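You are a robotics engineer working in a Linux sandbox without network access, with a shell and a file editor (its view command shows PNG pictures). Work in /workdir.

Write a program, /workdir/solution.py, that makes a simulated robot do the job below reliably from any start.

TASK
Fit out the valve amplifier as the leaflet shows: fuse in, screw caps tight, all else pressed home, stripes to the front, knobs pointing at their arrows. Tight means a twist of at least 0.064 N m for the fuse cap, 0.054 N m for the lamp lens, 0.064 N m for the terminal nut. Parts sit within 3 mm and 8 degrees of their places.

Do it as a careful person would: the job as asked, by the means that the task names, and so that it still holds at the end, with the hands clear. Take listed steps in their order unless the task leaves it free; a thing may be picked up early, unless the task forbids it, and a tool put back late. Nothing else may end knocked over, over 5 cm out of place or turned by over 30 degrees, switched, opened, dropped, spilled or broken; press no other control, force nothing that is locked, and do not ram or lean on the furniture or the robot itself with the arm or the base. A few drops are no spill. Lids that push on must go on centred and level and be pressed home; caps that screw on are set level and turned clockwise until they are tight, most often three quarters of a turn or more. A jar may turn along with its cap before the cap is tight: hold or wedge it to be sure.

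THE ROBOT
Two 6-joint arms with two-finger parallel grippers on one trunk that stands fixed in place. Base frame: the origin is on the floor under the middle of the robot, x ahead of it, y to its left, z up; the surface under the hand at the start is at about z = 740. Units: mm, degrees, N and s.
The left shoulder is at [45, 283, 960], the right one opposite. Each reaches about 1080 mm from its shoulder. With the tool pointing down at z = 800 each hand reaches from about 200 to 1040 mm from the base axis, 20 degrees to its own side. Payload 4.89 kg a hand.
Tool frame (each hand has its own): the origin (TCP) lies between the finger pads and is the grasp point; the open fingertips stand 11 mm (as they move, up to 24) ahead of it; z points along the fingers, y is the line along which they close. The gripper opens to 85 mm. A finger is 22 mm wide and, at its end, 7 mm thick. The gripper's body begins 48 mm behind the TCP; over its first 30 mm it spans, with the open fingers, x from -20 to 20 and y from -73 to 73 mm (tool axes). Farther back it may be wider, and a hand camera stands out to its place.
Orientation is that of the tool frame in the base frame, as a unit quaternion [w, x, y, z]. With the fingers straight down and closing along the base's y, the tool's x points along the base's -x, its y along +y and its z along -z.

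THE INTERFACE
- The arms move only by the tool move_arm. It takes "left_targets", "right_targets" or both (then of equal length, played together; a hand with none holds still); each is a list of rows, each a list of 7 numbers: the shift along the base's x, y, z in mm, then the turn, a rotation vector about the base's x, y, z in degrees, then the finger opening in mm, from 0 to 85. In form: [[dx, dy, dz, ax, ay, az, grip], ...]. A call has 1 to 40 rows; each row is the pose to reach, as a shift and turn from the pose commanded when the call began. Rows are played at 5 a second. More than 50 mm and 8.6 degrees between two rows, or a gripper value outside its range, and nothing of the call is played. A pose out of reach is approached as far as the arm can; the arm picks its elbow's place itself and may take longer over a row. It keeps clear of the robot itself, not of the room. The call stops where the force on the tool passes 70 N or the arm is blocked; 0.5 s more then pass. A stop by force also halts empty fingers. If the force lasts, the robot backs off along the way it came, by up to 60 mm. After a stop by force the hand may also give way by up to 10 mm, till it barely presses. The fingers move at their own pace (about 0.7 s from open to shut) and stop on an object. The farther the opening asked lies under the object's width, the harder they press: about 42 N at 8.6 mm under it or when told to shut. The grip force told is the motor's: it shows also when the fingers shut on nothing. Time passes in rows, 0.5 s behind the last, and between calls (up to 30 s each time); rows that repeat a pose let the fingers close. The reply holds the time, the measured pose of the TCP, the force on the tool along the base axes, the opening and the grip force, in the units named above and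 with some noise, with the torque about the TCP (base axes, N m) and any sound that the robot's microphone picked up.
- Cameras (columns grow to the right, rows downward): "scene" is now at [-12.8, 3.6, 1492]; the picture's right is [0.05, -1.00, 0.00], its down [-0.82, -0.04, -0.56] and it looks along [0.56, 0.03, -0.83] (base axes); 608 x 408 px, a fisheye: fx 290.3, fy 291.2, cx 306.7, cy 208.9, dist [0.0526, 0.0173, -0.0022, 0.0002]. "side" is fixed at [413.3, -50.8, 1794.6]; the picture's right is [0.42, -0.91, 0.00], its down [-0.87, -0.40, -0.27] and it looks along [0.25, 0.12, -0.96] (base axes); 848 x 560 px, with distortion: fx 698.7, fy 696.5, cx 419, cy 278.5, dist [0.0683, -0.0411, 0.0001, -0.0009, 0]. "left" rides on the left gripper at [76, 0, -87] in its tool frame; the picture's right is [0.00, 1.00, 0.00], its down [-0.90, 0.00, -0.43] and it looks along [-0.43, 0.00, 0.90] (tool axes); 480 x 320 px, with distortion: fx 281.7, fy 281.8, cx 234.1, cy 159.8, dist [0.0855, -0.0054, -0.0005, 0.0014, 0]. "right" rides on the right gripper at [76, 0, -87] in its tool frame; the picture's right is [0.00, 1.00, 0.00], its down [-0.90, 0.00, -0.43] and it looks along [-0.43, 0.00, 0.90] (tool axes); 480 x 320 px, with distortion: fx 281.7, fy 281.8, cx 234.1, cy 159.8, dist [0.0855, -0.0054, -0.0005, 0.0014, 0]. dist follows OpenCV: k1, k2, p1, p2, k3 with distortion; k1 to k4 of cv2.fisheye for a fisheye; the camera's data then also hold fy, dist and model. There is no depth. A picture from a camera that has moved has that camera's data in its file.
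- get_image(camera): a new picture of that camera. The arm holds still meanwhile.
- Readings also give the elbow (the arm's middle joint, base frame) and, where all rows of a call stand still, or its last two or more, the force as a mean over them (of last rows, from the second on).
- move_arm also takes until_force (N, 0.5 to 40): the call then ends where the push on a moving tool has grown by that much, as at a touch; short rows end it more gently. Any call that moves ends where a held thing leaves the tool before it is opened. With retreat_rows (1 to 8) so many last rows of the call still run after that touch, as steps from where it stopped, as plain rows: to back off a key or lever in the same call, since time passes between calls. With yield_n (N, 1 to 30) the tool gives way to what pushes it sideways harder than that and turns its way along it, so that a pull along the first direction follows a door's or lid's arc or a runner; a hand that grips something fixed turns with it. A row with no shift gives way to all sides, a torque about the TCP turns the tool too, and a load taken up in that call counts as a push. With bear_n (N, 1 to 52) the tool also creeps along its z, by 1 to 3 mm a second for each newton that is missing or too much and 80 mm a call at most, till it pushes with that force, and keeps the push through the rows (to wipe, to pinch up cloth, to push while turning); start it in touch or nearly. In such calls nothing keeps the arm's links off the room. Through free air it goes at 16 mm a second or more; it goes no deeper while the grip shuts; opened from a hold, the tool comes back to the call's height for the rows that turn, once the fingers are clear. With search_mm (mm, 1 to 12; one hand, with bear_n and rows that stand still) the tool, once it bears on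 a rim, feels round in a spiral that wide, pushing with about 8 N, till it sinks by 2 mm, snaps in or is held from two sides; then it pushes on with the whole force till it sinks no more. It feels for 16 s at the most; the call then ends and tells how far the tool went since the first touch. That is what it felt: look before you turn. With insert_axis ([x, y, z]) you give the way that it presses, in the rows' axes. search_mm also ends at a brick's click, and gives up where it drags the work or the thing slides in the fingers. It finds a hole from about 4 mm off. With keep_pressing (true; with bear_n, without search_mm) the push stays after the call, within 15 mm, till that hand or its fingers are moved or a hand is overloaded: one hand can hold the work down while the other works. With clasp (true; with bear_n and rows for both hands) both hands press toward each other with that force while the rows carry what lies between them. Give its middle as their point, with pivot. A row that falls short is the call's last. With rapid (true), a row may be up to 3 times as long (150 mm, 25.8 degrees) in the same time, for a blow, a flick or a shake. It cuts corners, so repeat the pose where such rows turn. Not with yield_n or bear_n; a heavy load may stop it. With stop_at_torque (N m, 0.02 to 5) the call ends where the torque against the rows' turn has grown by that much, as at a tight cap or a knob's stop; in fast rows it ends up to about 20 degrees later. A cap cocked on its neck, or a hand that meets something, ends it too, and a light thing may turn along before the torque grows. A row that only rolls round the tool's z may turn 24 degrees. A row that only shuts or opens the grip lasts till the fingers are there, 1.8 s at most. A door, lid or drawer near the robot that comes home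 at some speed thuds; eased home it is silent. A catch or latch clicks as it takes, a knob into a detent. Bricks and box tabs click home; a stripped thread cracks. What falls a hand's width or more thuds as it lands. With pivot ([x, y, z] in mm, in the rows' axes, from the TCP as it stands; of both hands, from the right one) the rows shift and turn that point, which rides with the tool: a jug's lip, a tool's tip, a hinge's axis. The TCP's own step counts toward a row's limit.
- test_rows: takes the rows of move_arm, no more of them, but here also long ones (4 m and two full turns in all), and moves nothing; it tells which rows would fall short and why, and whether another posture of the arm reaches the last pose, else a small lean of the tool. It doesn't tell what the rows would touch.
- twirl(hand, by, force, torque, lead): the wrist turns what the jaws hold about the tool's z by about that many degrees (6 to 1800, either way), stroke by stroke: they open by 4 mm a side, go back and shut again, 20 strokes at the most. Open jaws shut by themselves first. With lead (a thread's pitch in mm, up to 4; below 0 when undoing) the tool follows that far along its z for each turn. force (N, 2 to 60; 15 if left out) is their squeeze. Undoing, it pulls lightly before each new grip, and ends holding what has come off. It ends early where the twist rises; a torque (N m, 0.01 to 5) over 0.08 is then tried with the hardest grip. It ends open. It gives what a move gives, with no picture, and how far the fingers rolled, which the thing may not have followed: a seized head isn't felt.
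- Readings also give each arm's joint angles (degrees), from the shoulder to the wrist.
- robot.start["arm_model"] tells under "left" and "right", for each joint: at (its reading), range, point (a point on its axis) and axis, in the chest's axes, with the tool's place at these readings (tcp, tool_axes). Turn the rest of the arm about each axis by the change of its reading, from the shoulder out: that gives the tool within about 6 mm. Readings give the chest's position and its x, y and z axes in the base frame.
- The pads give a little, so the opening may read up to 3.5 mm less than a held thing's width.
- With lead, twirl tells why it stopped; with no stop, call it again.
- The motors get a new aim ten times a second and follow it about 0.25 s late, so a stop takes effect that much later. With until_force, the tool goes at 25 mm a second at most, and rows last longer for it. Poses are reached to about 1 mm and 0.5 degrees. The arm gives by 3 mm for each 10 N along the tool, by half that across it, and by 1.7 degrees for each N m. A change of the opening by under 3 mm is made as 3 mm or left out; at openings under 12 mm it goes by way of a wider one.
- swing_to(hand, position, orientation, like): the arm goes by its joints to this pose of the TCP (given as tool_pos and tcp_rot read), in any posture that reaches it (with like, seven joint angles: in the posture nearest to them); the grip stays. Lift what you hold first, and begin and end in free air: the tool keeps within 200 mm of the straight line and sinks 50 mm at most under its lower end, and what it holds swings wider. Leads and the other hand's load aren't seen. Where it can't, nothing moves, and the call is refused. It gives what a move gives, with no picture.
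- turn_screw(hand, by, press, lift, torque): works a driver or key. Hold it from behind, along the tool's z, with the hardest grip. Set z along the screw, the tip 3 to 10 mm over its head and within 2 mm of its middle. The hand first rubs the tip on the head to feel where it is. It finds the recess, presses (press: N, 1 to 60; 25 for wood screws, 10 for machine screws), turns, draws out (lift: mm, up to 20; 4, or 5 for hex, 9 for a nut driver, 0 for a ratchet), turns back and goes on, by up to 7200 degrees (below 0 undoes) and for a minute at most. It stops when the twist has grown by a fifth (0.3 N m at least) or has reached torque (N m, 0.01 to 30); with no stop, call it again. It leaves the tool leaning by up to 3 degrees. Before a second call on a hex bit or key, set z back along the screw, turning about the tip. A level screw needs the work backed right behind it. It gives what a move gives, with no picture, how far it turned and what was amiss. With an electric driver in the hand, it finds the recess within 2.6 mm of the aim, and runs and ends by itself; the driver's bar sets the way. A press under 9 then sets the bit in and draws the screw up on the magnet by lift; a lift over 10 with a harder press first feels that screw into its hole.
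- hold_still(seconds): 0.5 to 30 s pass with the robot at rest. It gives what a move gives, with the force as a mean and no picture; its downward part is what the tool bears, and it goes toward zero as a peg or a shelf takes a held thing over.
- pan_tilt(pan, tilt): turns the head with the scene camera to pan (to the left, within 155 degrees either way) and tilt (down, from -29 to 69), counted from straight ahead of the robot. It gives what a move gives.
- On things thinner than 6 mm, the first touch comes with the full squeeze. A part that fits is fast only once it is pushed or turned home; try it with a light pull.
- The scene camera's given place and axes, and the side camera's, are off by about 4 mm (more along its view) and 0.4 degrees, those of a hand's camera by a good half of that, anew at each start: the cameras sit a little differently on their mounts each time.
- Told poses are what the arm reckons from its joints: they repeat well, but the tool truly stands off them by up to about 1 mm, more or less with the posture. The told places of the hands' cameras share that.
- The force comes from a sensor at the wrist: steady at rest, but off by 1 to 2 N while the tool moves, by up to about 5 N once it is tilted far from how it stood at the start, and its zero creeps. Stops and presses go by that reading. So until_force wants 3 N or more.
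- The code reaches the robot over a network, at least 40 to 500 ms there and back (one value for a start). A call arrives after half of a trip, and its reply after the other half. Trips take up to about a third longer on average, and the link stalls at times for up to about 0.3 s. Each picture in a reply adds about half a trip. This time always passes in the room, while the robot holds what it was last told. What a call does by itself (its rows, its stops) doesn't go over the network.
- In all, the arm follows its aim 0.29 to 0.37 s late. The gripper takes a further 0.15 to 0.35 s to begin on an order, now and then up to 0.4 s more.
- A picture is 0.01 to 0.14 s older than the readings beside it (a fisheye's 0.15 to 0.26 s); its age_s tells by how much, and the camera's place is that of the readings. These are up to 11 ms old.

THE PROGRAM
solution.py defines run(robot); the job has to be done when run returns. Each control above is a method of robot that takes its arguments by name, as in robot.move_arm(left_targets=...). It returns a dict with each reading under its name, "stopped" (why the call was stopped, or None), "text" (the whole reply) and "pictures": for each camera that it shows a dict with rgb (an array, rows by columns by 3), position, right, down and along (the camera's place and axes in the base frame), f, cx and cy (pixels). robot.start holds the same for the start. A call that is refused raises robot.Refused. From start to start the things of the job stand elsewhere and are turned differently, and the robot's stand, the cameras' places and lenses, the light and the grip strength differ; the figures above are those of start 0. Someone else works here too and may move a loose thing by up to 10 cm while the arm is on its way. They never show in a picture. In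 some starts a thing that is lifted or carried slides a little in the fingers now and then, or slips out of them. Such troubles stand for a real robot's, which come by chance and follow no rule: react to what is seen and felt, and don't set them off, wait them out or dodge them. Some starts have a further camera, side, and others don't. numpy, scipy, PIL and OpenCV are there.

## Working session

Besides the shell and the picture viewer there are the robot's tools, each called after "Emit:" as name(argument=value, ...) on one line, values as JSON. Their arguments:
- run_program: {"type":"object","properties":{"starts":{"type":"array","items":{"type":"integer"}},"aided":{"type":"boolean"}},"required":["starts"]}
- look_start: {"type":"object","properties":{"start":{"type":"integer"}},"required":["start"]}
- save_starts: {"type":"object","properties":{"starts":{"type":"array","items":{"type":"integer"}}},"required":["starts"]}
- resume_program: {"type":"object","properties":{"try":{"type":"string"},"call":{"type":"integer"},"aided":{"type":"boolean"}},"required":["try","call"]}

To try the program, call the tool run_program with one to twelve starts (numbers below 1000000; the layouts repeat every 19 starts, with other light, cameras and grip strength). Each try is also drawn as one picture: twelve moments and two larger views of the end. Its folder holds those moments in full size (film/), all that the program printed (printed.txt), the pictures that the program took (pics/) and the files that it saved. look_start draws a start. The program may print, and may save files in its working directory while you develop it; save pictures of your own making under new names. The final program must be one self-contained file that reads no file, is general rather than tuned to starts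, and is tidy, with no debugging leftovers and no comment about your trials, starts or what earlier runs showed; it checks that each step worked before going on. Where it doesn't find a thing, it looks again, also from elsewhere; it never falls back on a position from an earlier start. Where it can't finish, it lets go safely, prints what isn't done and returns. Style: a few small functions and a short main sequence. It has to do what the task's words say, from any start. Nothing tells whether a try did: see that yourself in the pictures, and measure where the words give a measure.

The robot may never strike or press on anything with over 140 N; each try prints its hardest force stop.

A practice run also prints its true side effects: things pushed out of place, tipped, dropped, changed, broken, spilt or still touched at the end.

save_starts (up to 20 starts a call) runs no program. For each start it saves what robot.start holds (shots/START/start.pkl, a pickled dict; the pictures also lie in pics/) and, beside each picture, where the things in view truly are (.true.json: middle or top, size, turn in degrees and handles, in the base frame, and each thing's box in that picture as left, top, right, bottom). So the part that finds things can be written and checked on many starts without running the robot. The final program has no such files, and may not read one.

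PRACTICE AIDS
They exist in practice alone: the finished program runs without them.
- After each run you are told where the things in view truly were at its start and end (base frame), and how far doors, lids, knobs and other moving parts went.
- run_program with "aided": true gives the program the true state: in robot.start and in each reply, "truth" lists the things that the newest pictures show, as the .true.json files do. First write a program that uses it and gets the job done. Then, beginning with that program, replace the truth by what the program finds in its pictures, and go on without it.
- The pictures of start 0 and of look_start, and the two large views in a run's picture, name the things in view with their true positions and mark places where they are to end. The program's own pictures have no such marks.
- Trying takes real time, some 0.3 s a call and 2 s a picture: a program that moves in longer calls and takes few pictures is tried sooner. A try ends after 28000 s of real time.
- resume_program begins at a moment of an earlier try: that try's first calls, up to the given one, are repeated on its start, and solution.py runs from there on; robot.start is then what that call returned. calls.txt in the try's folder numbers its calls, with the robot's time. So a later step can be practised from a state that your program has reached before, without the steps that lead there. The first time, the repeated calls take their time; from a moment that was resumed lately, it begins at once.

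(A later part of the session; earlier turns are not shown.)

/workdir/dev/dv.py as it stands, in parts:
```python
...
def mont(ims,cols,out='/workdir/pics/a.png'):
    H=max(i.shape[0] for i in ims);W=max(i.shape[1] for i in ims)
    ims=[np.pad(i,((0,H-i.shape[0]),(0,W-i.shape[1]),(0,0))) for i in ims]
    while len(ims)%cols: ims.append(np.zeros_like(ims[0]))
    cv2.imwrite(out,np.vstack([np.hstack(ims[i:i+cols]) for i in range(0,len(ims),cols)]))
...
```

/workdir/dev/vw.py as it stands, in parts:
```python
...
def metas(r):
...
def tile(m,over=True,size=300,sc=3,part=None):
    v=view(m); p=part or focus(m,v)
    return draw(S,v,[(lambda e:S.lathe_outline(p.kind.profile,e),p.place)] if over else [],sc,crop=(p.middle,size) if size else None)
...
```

```bash
cd /workdir; for s in 23 24 32 33; do echo == $s; sed -n '/=== 1 cap/,$p' runs/022_start$s/log.txt | grep -E "install|offset|sink|search|TROUBLE|heard|STOP|refit_chassis|mark_in|refit_load" | grep -A14 install | cut -c1-150 | head -$([ $s = 33 ] && echo 62 || echo 26); done
```

```text
== 23
 202    382   install 
 206    388    refit_load -> capacitor [697.7 142.9 834.3] S180 q0.49 | err [-0.3 -0.1 -0.7] dyaw -0 tilt 0 gap 26.4
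 206    388    refit_chassis -> [-0.   0.2 -0.4] 0.0 q0.84 n181 err [-0.  0.]
 206    388    mark_in -> 0.40 0.8
 206    388    offset [1.1 1.  0. ] aim [698.1 143.1 838.9  45.1  -0.1]
 208    392    sink -> 11.2 F5 [700.2 144.1 850.1  45.3  -0.2] [0.6, 0.4, 1.9]
 209    404    search l [698.8, 142.5, 843.9] [-0.4, 1.1, 1.0]  it sank and bears again, or is held from two sides [[-1.3, -2.1, -6.3]]
 212    408    sink -> 11.2 F5 [697.9 143.9 850.1  52.   -0.2] [0.4, -0.8, 1.4]
 213    426    search l [698.3, 144.4, 847.2] [2.0, -1.0, 5.5]  [[0.1, 1.0, -2.7]]
 216    430    sink -> 9.3 F5 [699.4 144.6 848.2  37.9  -0.1] [0.3, 1.4, 1.2]
 217    441    search l [701.5, 144.7, 844.6] [-1.0, 1.4, 0.5]  it sank and bears again, or is held from two sides [[1.6, 0.0, -3.5]]
 220    446    sink -> 9.2 F5 [699.8 144.4 848.1  58.7   0. ] [0.7, 1.4, 1.3]
 221    464    search l [701.6, 145.0, 847.2] [-3.1, 3.3, 7.6]  [[1.7, 0.6, -0.6]]
 224    469    sink -> 9.2 F5 [699.3 143.4 848.1  31.   -0.2] [1.1, 1.0, 1.4]
 225    479    search l [699.6, 146.4, 847.3] [1.2, -0.2, 0.1]  it sank and bears again, or is held from two sides [[0.3, 3.3, -0.9]]
 226    481  TROUBLE the capacitor does not go in ['run', 'fill', 'install', 'lower_into', 'lower_into']
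 231    488    refit_load -> capacitor [565.9 368.5 801.6] S-152 q0.49 | err [-0.1  0.5 -5.4] dyaw -1 tilt 6 gap 26.4
 231    488    offset [-1.1  1.   0. ] aim [566.8 368.2 815.6  73.3  -0. ]
 233    494    sink -> -3.9 F5 [566.8 369.9 811.7  73.    0. ] [0.0, 0.5, 0.5]
 294    607    mark_in -> 0.51 1.4
 298    614    refit_load -> capacitor [566.5 367.2 781.5] S-152 q0.49 | err [-0.5  0.2 -0.5] dyaw -1 tilt 0 gap 26.4
 299    618   install 
 303    623    refit_load -> capacitor [698.5 142.7 834.4] S-180 q0.49 | err [-0.5 -0.3  0.4] dyaw -1 tilt 0 gap 26.4
 303    623    refit_chassis -> [-0.4  0.  -0.3] 0.1 q0.84 n181 err [-0.2 -0.1]
 303    623    mark_in -> 0.44 1.1
 303    623    offset [-1.3 -0.8  0. ] aim [698.4 143.3 838.5  45.   -0.2]
== 24
 223    443   install 
 227    450    refit_load -> capacitor [749.2 144.5 835.7] S-180 q0.56 | err [0.2 0.5 3.7] dyaw 0 tilt 0 gap 26.2
 227    450    refit_chassis -> [-0.3 -0.5 -0.1] -0.0 q0.84 n122 err [0.2 0.1]
 227    450    mark_in -> 0.08 -1.4
 227    450    offset [-0.7  1.3  0. ] aim [748.4 143.1 839.1 -44.9  -0.2]
 229    455    sink -> 11.5 F5 [748.  143.8 850.6 -44.9  -0.3] [0.1, -0.1, 0.8]
 230    465    search l [749.0, 144.3, 846.4] [-0.3, -0.6, 0.6]  it sank and bears again, or is held from two sides [[1.6, 0.3, -3.7]]
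 233    469    sink -> 13.5 F5 [747.5 143.9 852.6 -37.8  -0.1] [1.0, -0.8, 0.9]
 234    487    search l [747.6, 143.6, 848.1] [-0.5, -4.4, 8.6]  [[0.0, 0.0, -4.0]]
 235    488  TROUBLE the left arm fell short ['run', 'fill', 'install', 'lower_into', 'lower_into', 'rise', 'glide']
 240    497    refit_load -> capacitor [653.6 383.8 807.1] S-69 q0.56 | err [-0.4 -0.2  3.1] dyaw 1 tilt 1 gap 26.9
 240    497    offset [ 0.7 -1.3  0. ] aim [653.7 384.2 808.5  65.5  -0. ]
 242    503    sink -> 3.0 F5 [654.9 383.1 811.5  65.3  -0.2] [0.7, 0.6, 0.8]
 303    621    mark_in -> 0.53 -1.1
 307    627    refit_load -> capacitor [655.2 383.1 781.5] S-70 q0.56 | err [ 0.2  0.1 -0.5] dyaw 1 tilt 0 gap 26.2
 308    630   install 
 312    638    refit_load -> capacitor [749.5 143.7 837.8] S-180 q0.56 | err [0.5 0.7 2.8] dyaw 1 tilt 0 gap 26.2
 312    638    refit_chassis -> [-0.1 -0.2  0.9] 0.1 q0.84 n123 err [0.4 0.2]
 312    638    mark_in -> 0.08 -0.6
 312    638    offset [-1.5 -0.3  0. ] aim [748.3 143.4 837.3 -44.9   0. ]
 314    642    sink -> 10.8 F5 [747.8 143.2 848.1 -44.9  -0.1] [0.7, 0.7, 0.4]
 315    651    search l [747.4, 143.1, 843.1] [0.5, 0.9, 0.6]  it sank and bears again, or is held from two sides [[-0.5, -0.2, -4.1]]
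 318    655    sink -> 11.7 F5 [747.4 143.7 849.  -38.    0.3] [0.4, 0.1, 0.5]
 319    673    search l [747.4, 142.7, 847.5] [6.6, 1.4, 6.5]  [[0.0, -0.5, -1.3]]
 320    674  TROUBLE the left arm fell short ['run', 'fill', 'install', 'lower_into', 'lower_into', 'rise', 'glide']
== 32
 206    369   install 
 210    374    refit_load -> capacitor [797.6  92.2 834.4] S-180 q0.56 | err [-1.4 -0.8  0.4] dyaw 0 tilt 1 gap 26.2
 210    374    refit_chassis -> [ 0.3 -0.2  0.6] 0.0 q0.88 n176 err [-0.7 -0.9]
 210    374    mark_in -> 0.45 1.0
 210    374    offset [-1.1 -1.1  0. ] aim [797.3  92.6 838.9  45.2   0.4]
 212    379    sink -> 7.4 F5 [796.5  92.1 846.3  45.5   0.5] [0.7, 0.5, 0.2]
 213    389    search l [797.5, 90.9, 843.0] [0.6, 0.8, 0.2]  it sank and bears again, or is held from two sides [[1.0, -1.2, -3.3]]
 216    392    sink -> 9.6 F5 [796.5  91.7 848.5  52.3   0.6] [0.0, 0.0, -0.5]
 217    410    search l [797.3, 89.5, 843.2] [-5.4, 1.4, 10.5]  [[0.6, -2.5, -5.0]]
 218    411  TROUBLE the left arm fell short ['run', 'fill', 'install', 'lower_into', 'lower_into', 'rise', 'glide']
 223    418    refit_load -> capacitor [698.6 324.9 811.4] S-177 q0.56 | err [-0.4 -1.1  2.4] dyaw 2 tilt 3 gap 27.0
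 223    418    offset [ 1.  -1.1  0. ] aim [698.4 325.9 804.1  48.4   0. ]
 225    424    sink -> 3.4 F5 [699.  324.5 807.5  48.2  -0. ] [0.7, 0.3, 0.9]
 285    532    mark_in -> 0.43 0.4
 289    539    refit_load -> capacitor [698.8 324.8 781.5] S-177 q0.56 | err [-1.2 -1.2 -0.5] dyaw 2 tilt 0 gap 27.0
 290    542   install 
 294    548    refit_load -> capacitor [797.9  92.  834.3] S180 q0.56 | err [-1.1 -1.   0.3] dyaw 3 tilt 0 gap 27.0
 294    548    refit_chassis -> [-0.1 -0.1  0. ] 0.2 q0.87 n178 err [-0.8 -0.9]
 294    548    mark_in -> 0.41 -0.9
 294    548    offset [-1.5  0.3  0. ] aim [796.8  92.2 838.6  45.2   0.5]
 296    552    sink -> 10.4 F5 [795.5  92.2 849.   45.4   0.7] [0.1, 0.0, 0.7]
 297    562    search l [794.8, 92.4, 843.0] [0.7, -0.3, 0.1]  it sank and bears again, or is held from two sides [[-1.3, 0.3, -5.3]]
 300    566    sink -> 10.1 F5 [796.4  92.5 848.7  52.3   0.4] [0.4, 0.5, -0.1]
 301    581    search l [794.5, 90.9, 843.2] [0.8, 1.0, 0.4]  it sank and bears again, or is held from two sides [[-1.7, -2.1, -5.2]]
 304    585    sink -> 9.3 F5 [795.2  92.9 847.9  37.8   0.6] [0.0, 0.1, 0.4]
 305    596    search l [794.8, 89.1, 842.3] [0.9, 0.6, 0.1]  it sank and bears again, or is held from two sides [[-0.6, -3.5, -5.7]]
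== 33
 198    290   install 
 203    298    refit_load -> capacitor [662.1  -1.  835.4] S9 q0.63 | err [ 0.1 -1.   0.4] dyaw 0 tilt 0 gap 26.4
 203    298    refit_chassis -> [-0.2 -0.1  0.1] 0.0 q0.85 n184 err [ 0.3 -1.1]
 203    298    mark_in -> 0.51 -0.6
 203    298    offset [ 1.2 -0.9  0. ] aim [ 661.4   -1.2  838.9 -125.9    0.2]
 205    301    sink -> 10.3 F5 [ 662.8   -3.   849.2 -125.9    0.2] [0.5, 0.7, 0.5]
 206    305    search l [661.9, -2.1, 843.9] [0.8, 0.1, 1.0]  it sank and bears again, or is held from two sides [[-1.1, 1.0, -5.2]]
 209    308    sink -> 10.2 F5 [ 663.1   -2.6  849.1 -119.1    0.4] [0.7, 0.0, -0.7]
 210    325    search l [660.4, -1.4, 846.2] [-1.4, -1.8, 9.0]  [[-2.4, 1.0, -3.0]]
 213    329    sink -> 9.8 F5 [ 662.9   -0.6  848.7 -132.7   -0. ] [0.8, -0.8, 0.6]
 214    346    search l [662.1, 0.3, 842.3] [-2.0, 3.2, 7.2]  [[-0.7, 0.9, -6.4]]
 215    350    heard snap
 215    350    sink -> -2.0 F18 [ 662.    -1.2  836.9 -128.5   -0.2] [-3.2, 0.4, 1.6]
 220    359     sink -> -0.0 F25 [ 661.4   -1.4  868.6 -120.     0.4] [-0.4, 0.7, 1.7]
 243    403    refit_load -> capacitor [491.  233.3 753.4] L114 q0.73 | err [-0.   0.3  0.4] yaw 24 tilt 90 gap 26.7
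--
 273    459   install 
 277    464    refit_load -> capacitor [647.5  94.1 835.3] S9 q0.73 | err [ 0.5 -0.9  0.3] dyaw 0 tilt 0 gap 26.7
 277    464    refit_chassis -> [-0.3  0.1 -0.2] 0.0 q0.88 n100 err [ 0.2 -1. ]
 277    464    mark_in -> 0.01 -127.0
 277    464    offset [ 0.6 -1.4  0. ] aim [646.3  94.6 839.1  84.1   0.1]
 279    468    sink -> 6.2 F5 [646.6  94.3 845.3  84.2   0.1] [1.6, 0.1, -3.7]
 280    486    search l [648.6, 94.1, 842.7] [-1.2, 1.2, 7.4]  [[2.0, 0.1, -1.7]]
 281    489    heard snap
 281    489    sink -> -1.0 F18 [647.4  94.4 838.1  85.9   0.2] [-3.5, 1.2, 0.4]
 286    498     sink -> 0.2 F25 [645.8  94.4 868.6  89.8  -0.1] [0.3, -0.1, 0.6]
 296    510    refit_load -> driver valve [545.7 265.4 780. ] S180 q0.00 | err [ 0.7 -0.6  0. ] dyaw -0 tilt 0 gap 20.1
 297    512   install 
 302    521    refit_load -> driver valve [719.2  28.1 832.3] S9 q0.00 | err [ 0.2 -0.9  0.3] dyaw 0 tilt 1 gap 20.1
 302    521    refit_chassis -> [ 0.  -0.1 -0.2] 0.0 q0.84 n83 err [ 0.5 -1.1]
 302    521    offset [-1.4  0.5  0. ] aim [719.1  27.6 836.4 -95.9   0. ]
 304    524    sink -> 9.6 F5 [717.   28.7 846.  -95.9  -0.2] [0.6, 0.3, 0.3]
 305    535    search l [719.9, 28.0, 840.8] [0.0, 0.1, 0.1]  it sank and bears again, or is held from two sides [[2.5, -0.7, -5.1]]
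 308    538    sink -> 9.5 F5 [717.4  27.8 845.9 -88.9  -0.5] [0.7, -0.1, -0.1]
 309    544    search l [719.0, 25.9, 844.9] [0.8, 0.1, 0.0]  it sank and bears again, or is held from two sides [[1.6, -1.5, -0.9]]
 312    548    sink -> 8.7 F5 [ 717.6   26.8  845.1 -103.1    0. ] [1.1, -0.1, 0.4]
 313    561    search l [717.8, 21.2, 843.7] [0.3, -2.5, 0.1]  it sank and bears again, or is held from two sides [[0.7, -5.8, -1.4]]
 316    565    sink -> 8.2 F5 [717.8  26.4 844.6 -82.1  -0.2] [1.1, 0.2, 0.4]
 317    583    search l [717.9, 23.9, 843.4] [-2.5, -0.9, 6.8]  [[0.5, -2.4, -1.0]]
 320    587    sink -> 7.8 F5 [ 717.    28.   844.2 -110.     0.1] [0.5, -0.1, 0.0]
 321    604    search l [719.6, 25.1, 843.4] [-3.2, 4.9, 7.5]  [[3.0, -2.8, -0.8]]
 322    605  TROUBLE the driver valve does not go in ['run', 'fill', 'install', 'lower_into', 'lower_into']
 328    615    refit_load -> driver valve [546.2 265.2 804.3] S180 q0.00 | err [ 0.2  0.2 -2.7] dyaw -1 tilt 4 gap 20.1
 328    615    offset [-0.5 -1.4  0. ] aim [545.8 265.5 805.9  74.9   0. ]
 330    618    sink -> 7.2 F5 [545.2 264.5 813.1  74.9  -0.1] [0.5, 0.0, 1.0]
 331    627    search l [543.3, 267.7, 804.0] [0.4, 0.3, 0.1]  it sank and bears again, or is held from two sides [[-1.9, 3.2, -9.0]]
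 395    720    refit_load -> driver valve [542.1 266.7 780. ] S180 q0.00 | err [ 0.1 -0.3 -0. ] dyaw -1 tilt 0 gap 20.1
 396    722   install 
 400    727    refit_load -> driver valve [719.2  27.8 831.2] S99 q0.00 | err [ 0.2 -0.2  0.2] dyaw -1 tilt 0 gap 20.1
 400    727    refit_chassis -> [-0.1  1.1 -0. ] 0.2 q0.83 n163 err [0.1 0.1]
 400    727    offset [-1.2 -1.   0. ] aim [719.1  29.3 837.   24.3  -0.4]
 402    731    sink -> 10.1 F5 [717.4  27.9 847.1  24.2  -0.4] [0.3, -0.4, 1.2]
 403    742    search r [718.1, 30.2, 841.8] [0.8, -0.2, 0.8]  it sank and bears again, or is held from two sides [[0.7, 2.2, -5.3]]
 406    746    sink -> 9.9 F5 [717.8  28.8 846.9  31.3  -0.4] [0.3, 0.0, 0.4]
 407    757    search r [718.0, 27.1, 845.9] [-0.1, 0.8, 0.9]  it sank and bears again, or is held from two sides [[0.5, -2.1, -1.1]]
 410    761    sink -> 8.7 F5 [717.9  27.9 845.7  17.4  -0.4] [-0.2, 0.2, 0.3]
 411    777    search r [718.9, 30.3, 839.5] [0.1, -0.5, 1.6]  it sank and bears again, or is held from two sides [[0.7, 2.2, -6.0]]
 412    780    heard snap
 412    780    sink -> -2.5 F18 [719.   29.1 834.5  21.3  -0.4] [-0.5, -0.6, 1.0]
 417    790     sink -> -0.3 F25 [719.6  29.3 863.6  14.7   0.4] [0.2, -0.7, 1.3]
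 427    804    refit_load -> driver valve [613.4 267.1 780. ] S179 q0.00 | err [0.4 0.1 0. ] dyaw -1 tilt 0 gap 20.1
 428    806   install 
```

```bash
cd /workdir; grep -h -B3 "snap" runs/01[2-5]_start0/log.txt | cut -c1-330 | head -40; sed -n '/ 223 .*install/,+4p' runs/022_start24/log.txt | cut -c1-150; grep -h "refit ->" runs/022_start*/log.txt | grep -E "driver|capac" | awk '{print $5,$6,$7,$8,$9,$10,$11,$12,$13,$14,$15,$16,$17,$18,$NF}' | grep " S" | cut -c1-120 | head -40
```

```text
driver595_ch chassis [-0.4  -0.14  0.  ] 0.12605425574975015 0.7177118899885822 175
exact [ 0.32  0.02 -0.3  -0.2  -0.02]
home 836.4
    852.7:0.0 851.7:-0.1 849.5:0.1 848.3:-0.0 846.7:0.9 846.6:3.4(1,2) 845.7:6.7(0,4) 844.7:6.8(0,3) 843.8:7.5(0,2) 843.0:8.9(-0,3) 842.5:10.4(-1,4) 841.7:12.4(-1,4) 840.9:14.7(-2,4) 836.6:11.5(-1,3) [heard=snap] 836.6:12.3(-2,5) 836.6:14.5(-2,5) 836.5:18.8(-3,6) 836.5:21.1(-4,6) 836.5:25.2(-5,7) 836.5:27.5(-6,7) 836.5:31.2(-6,6
--
driver665_ch chassis [-0.06  0.29  0.  ] 0.06949911390520924 0.7050093350551879 184
exact [-0.08 -0.43  0.1  -0.2   0.16]
home 836.1
    852.7:-0.2 850.5:-0.2 849.4:-0.2 847.6:-0.3 846.2:-0.1 845.8:2.8(-1,1) 845.8:4.8 844.8:6.7(-1,1) 844.0:7.7(-2,1) 843.3:8.9(-2,2) 842.9:12.0(-3,2) 842.1:13.7(-3,2) 841.3:15.3(-3,2) 840.8:16.3(-3,2) 840.2:18.2(-4,3) 836.0:12.7(-3,3) [heard=snap] 836.0:16.8(-4,3) 836.0:19.4(-5,3) 836.0:23.4(-6,4) 836.0:25.7(-6,4) 836.0:29.7(-7,
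--
rectifier735_ch chassis [-0.05 -0.03  0.  ] 0.08227006046729457 0.7282351915365041 279
exact [ 0.02  0.54 -0.3   0.36  0.16]
home 857.8
    872.9:-0.3 871.6:0.2 870.5:0.4 869.4:2.8(-2,1) 868.8:3.5(-2,1) 867.6:5.2 867.3:6.3 864.4:5.3 864.2:6.7(-1,1) 863.8:8.3(-2,1) 863.5:10.4(-2,1) 863.1:12.4(-3,2) 862.6:15.5(-3,2) 862.4:17.7(-4,2) 862.0:19.6(-4,2) 857.8:15.4(-4,2) [heard=snap] 857.8:17.3(-4,2) 857.8:21.3(-5,3) 857.8:23.3(-5,3) 857.7:27.2(-6,4) 857.7:29.3(-7,4) 8
--
start t 803.9 [572.    28.2  834.9  -13.1   -0.61] F [-0.4 -0.2 -0.5] M [0.01, -0.04, 0.03] gap 22.8 41.5 stop  | {'arm_model': {'left': {'at': [6.26, -2.46, 0.0, 103.79, 101.22, 89.74, 6.28], 'range': [[-170.0, 170.0], [-95.0, 112.0], [0.0, 0.0], [2.0, 164.0], [-66.0, 273.0], [-170.0, 170.0], [-175.0, 175.0]], 'point': [[60.0, 
    833.6:0.0 832.8:0.1 831.6:0.0 830.7:0.2 830.4:2.1 829.0:0.2 828.0:0.1 826.9:0.0 825.8:-0.2 824.8:-0.3 823.9:-0.1 822.8:0.1 821.8:-0.1 821.1:0.9 821.0:2.6 820.9:4.8 820.9:7.1(-1,-1) 820.9:9.3(-2,-2) 820.8:11.6(-3,-2) 820.8:13.7(-3,-2) 820.7:15.9(-3,-3) 819.9:16.7(-4,-3) [heard=snap] 819.9:18.1(-4,-3) 819.9:20.2(-4,-3) 819.9:2
--
driver_ch chassis [0.15 0.15 0.  ] 0.044139805132999754 0.6863301985954304 166
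exact [-0.28 -0.69 -0.1  -0.2   0.11]
home 834.7
    847.3:0.1 845.2:0.7 844.1:2.7 842.8:5.0 841.9:6.8 840.7:8.3 840.2:11.0(-1,2) 839.2:14.7(-2,2) 834.9:12.0(-1,2) [heard=snap] 834.9:12.3(-1,2) 834.9:16.6(-2,2) 834.9:20.9(-3,3) 834.9:25.2(-4,4) 834.9:29.4(-5,4) 834.9:33.7(-6,5) 834.8:38.0(-7,5) [632.2  24.2]
--
can_ch chassis [ 0.09 -0.09  0.  ] 0.006317977027663346 0.5887670539372536 233
exact [ 0.33  0.03 -0.01  0.25  0.11]
home 844.1
    897.5:-0.1 895.4:-0.1 893.3:-0.3 891.2:0.2 889.4:-0.1 887.3:-0.2 885.2:-0.2 883.2:-0.1 881.1:-0.3 879.0:0.0 877.1:0.1 875.0:-0.2 872.9:-0.1 870.7:-0.2 869.0:-0.1 866.9:-0.0 864.7:0.2 862.8:-0.0 861.0:-0.1 858.8:-0.2 856.9:-0.1 854.8:-0.0 852.6:-0.1 850.8:0.0 848.8:0.4 847.2:0.3 845.4:0.4 845.3:4.0 845.3:7.9 845.2:11.9(-2,-1)
--
exact [-0.06 -0.27 -1.4  -0.16  0.23]
home 864.7
    880.7:-0.2 878.5:-0.4 877.1:2.0 877.1:6.8(-0,2) 877.0:10.9(-1,2) 877.0:14.6(-1,3) 877.0:17.3(-3,2) 877.0:22.5(-3,2) 877.0:25.2(-4,3) 877.0:29.1(-3,3) 876.9:33.3(-5,4) 876.9:36.8(-4,4) [615.8 -33.2]
    928.6:2.9 928.2:5.3 927.4:8.0 927.5:10.6 926.5:14.2 922.6:9.7 [heard=snap] 922.6:13.2(-2,-1) 922.6:17.5(-3,1) 922.5:20.8(-2,-0) 922.5:25.0(-4,0) 922.5:28.7(-3,1) 922.5:32.6(-4,1) 922.5:36.5(-4,1) 922.5:40.5(-5,2) [616.6 -32.9]
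 223    443   install 
 227    450    refit -> capacitor [749.2 144.5 835. ] S-180 q0.31 | err [0.2 0.5 3. ] dyaw 0 tilt 0 n26
 227    450    refit_load -> capacitor [749.2 144.5 835.7] S-180 q0.56 | err [0.2 0.5 3.7] dyaw 0 tilt 0 gap 26.2
 227    450    refit_chassis -> [-0.3 -0.5 -0.1] -0.0 q0.84 n122 err [0.2 0.1]
 227    450    mark_in -> 0.08 -1.4
capacitor [566. 368.5 806.5] S-77 q0.55 | err [-0. -0.5 -0.5] dyaw 74 tilt n31
capacitor [567. 368.1 781.5] S-78 q0.50 | err [ 0. -0.9 0.5] dyaw 74 n88
capacitor [566.8 368.2 781.5] S-152 q0.53 | err [-0.2 -0.8 0.5] dyaw 0 tilt n78
capacitor [566.9 368.3 781.5] S-152 q0.50 | err [-0.1 -0.7 0.5] dyaw 0 tilt n31
capacitor [697.7 142.9 834.6] S180 q0.50 | err [-0.3 -0.1 -0.4] dyaw -0 tilt n31
capacitor [565.9 368.5 801.6] S-152 q0.32 | err [-0.1 0.5 -5.4] dyaw -1 tilt n43
capacitor [566.5 367.2 781.5] S-152 q0.54 | err [-0.5 -0.8 0.5] dyaw -1 tilt n78
capacitor [566.5 367.2 781.5] S-152 q0.40 | err [-0.5 0.2 -0.5] dyaw -1 tilt n32
capacitor [698.5 142.7 834.3] S-180 q0.50 | err [-0.5 -0.3 0.3] dyaw -1 tilt n31
capacitor [653.7 384.6 806.1] S-3 q0.58 | err [1.7 0.6 0.1] dyaw 67 tilt n24
capacitor [654.2 384.7 781.5] S-2 q0.47 | err [0.2 0.7 0.5] dyaw 68 tilt n89
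capacitor [652.8 384.4 781.5] S-2 q0.68 | err [-1.2 0.4 0.5] dyaw 68 tilt n89
capacitor [653.5 384.5 781.5] S-69 q0.56 | err [-0.5 0.5 0.5] dyaw 1 tilt n89
capacitor [653.6 384. 781.5] S-69 q0.56 | err [-0.4 -0. 0.5] dyaw 1 tilt n78
capacitor [653.9 384.6 781.5] S-69 q0.33 | err [-0.1 0.6 0.5] dyaw 1 tilt n29
capacitor [749.2 144.5 835. ] S-180 q0.31 | err [0.2 0.5 3. ] dyaw n26
capacitor [653.6 383.8 805.5] S-69 q0.48 | err [-0.4 -0.2 1.5] dyaw 1 tilt n30
capacitor [655.2 383.1 781.5] S-70 q0.57 | err [0.2 0.1 0.5] dyaw 1 tilt n78
capacitor [655.4 383.7 781.5] S-70 q0.53 | err [ 0.4 0.7 -0.5] dyaw 1 n26
capacitor [749.5 143.7 837.8] S-180 q0.41 | err [0.5 0.7 2.8] dyaw 1 tilt n24
capacitor [696.7 324.8 806.4] S-119 q0.41 | err [-0.3 -1.2 -6.6] dyaw 58 tilt n35
capacitor [697.9 325.4 781.5] S-118 q0.58 | err [-1.1 -0.6 0.5] dyaw 59 tilt n89
capacitor [697.5 325.5 781.5] S-176 q0.59 | err [-1.5 -0.5 0.5] dyaw 1 tilt n89
capacitor [698. 325.4 781.5] S-177 q0.62 | err [-1. -0.6 0.5] dyaw 0 tilt n78
capacitor [698.2 325.6 781.5] S-177 q0.59 | err [-0.8 -0.4 -0.5] dyaw 0 tilt n26
capacitor [797.6 92.2 835.8] S-180 q0.61 | err [-1.4 -0.8 1.8] dyaw 0 tilt n25
capacitor [698.6 324.9 811.4] S-177 q0.48 | err [-0.4 -1.1 2.4] dyaw 2 tilt n27
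capacitor [698.8 324.8 781.5] S-177 q0.63 | err [-1.2 -1.2 0.5] dyaw 2 tilt n78
capacitor [699.1 325. 781.5] S-177 q0.51 | err [-0.9 -1. -0.5] dyaw 2 tilt n31
capacitor [797.9 92. 834.9] S180 q0.60 | err [-1.1 -1. 0.9] dyaw 3 tilt n30
capacitor [697.8 324.8 807.3] S-128 q0.46 | err [-1.2 -0.2 -7.7] dyaw 90 tilt n37
capacitor [699.3 324.3 781.5] S-127 q0.62 | err [-0.7 -0.7 0.5] dyaw 90 tilt n89
capacitor [699.8 324.5 781.5] S-127 q0.51 | err [-0.2 -0.5 0.5] dyaw 90 tilt n84
capacitor [699.9 324.4 781.5] S-127 q0.58 | err [-0.1 -0.6 0.5] dyaw 90 tilt n89
capacitor [699.5 324.3 781.5] S143 q0.66 | err [-0.5 -0.7 0.5] dyaw -0 tilt n89
capacitor [699.8 324.6 781.5] S143 q0.62 | err [-0.2 -0.4 0.5] dyaw 0 tilt n76
capacitor [699.8 324.3 781.5] S143 q0.45 | err [-1.2 -0.7 -0.5] dyaw 0 tilt n25
capacitor [797.7 -3.5 834.9] S-180 q0.47 | err [-1.3 -0.5 0.9] dyaw 0 tilt n25
capacitor [615.5 333.1 809.1] S-114 q0.43 | err [ 0.5 -0.9 -1.9] dyaw 75 n40
capacitor [614.5 334. 781.5] S-114 q0.72 | err [0.5 0. 0.5] dyaw 75 tilt n88
```

```bash
cd /workdir/dev; rm -f ../pics/a.png; python - <<'E'
from vw import *
B=metas('22:24'); A=metas('22:33'); C=metas('22:32')
ims=[tile(B[n],1,420,2.2) for n in (222,227,312)]+[tile(A[n],1,420,3) for n in (296,302)]+[tile(C[[n for n,m in C.items() if m['tag']=='set_down'][0]],1,420,2)]
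mont(ims,3)
E
grep -B6 -A3 "err.*-6.6" ../runs/022_start32/log.txt | cut -c1-150
```

```text
 172    303   find_bottom -> capacitor [541.8 310.4 753.4] L-148 q0.56 | err [-0.2 -0.6 -0.6] yaw 122 tilt 90
 172    303   pick_up left [525.5 300.4 767.   31.5  45. ] w27 o41 c11.6 to [697.3 324.7 760. ]
 178    319    refit -> capacitor [543.2 311.1 753.4] L-149 q0.71 | err [ 1.2  0.1 -0.6] yaw 122 tilt 90 n72
 182    326    refit -> capacitor [548.1 314.  753.4] L-149 q0.47 | err [6.1 3.  0.4] yaw 122 tilt 90 n33
 182    326    refit_load -> capacitor [548.1 314.  753.4] L-149 q0.56 | err [6.1 3.  0.4] yaw 122 tilt 90 gap 27.0
 183    328   set_down [703.2 337.  805.3  61.7 -45.3]
 187    334    refit -> capacitor [696.7 324.8 806.4] S-119 q0.41 | err [-0.3 -1.2 -6.6] dyaw 58 tilt 0 n35
 187    334    refit_load -> capacitor [696.7 324.8 806. ] S-119 q0.56 | err [-0.3 -1.2 -7. ] dyaw 58 tilt 0 gap 27.0
 187    334    offset [1.  1.1 0. ] aim [703.2 337.  805.3  61.7 -45.3]
 189    340    sink -> -6.7 F5 [704.9 337.7 798.6  61.8 -45.7] [1.5, -0.5, -0.9]
```

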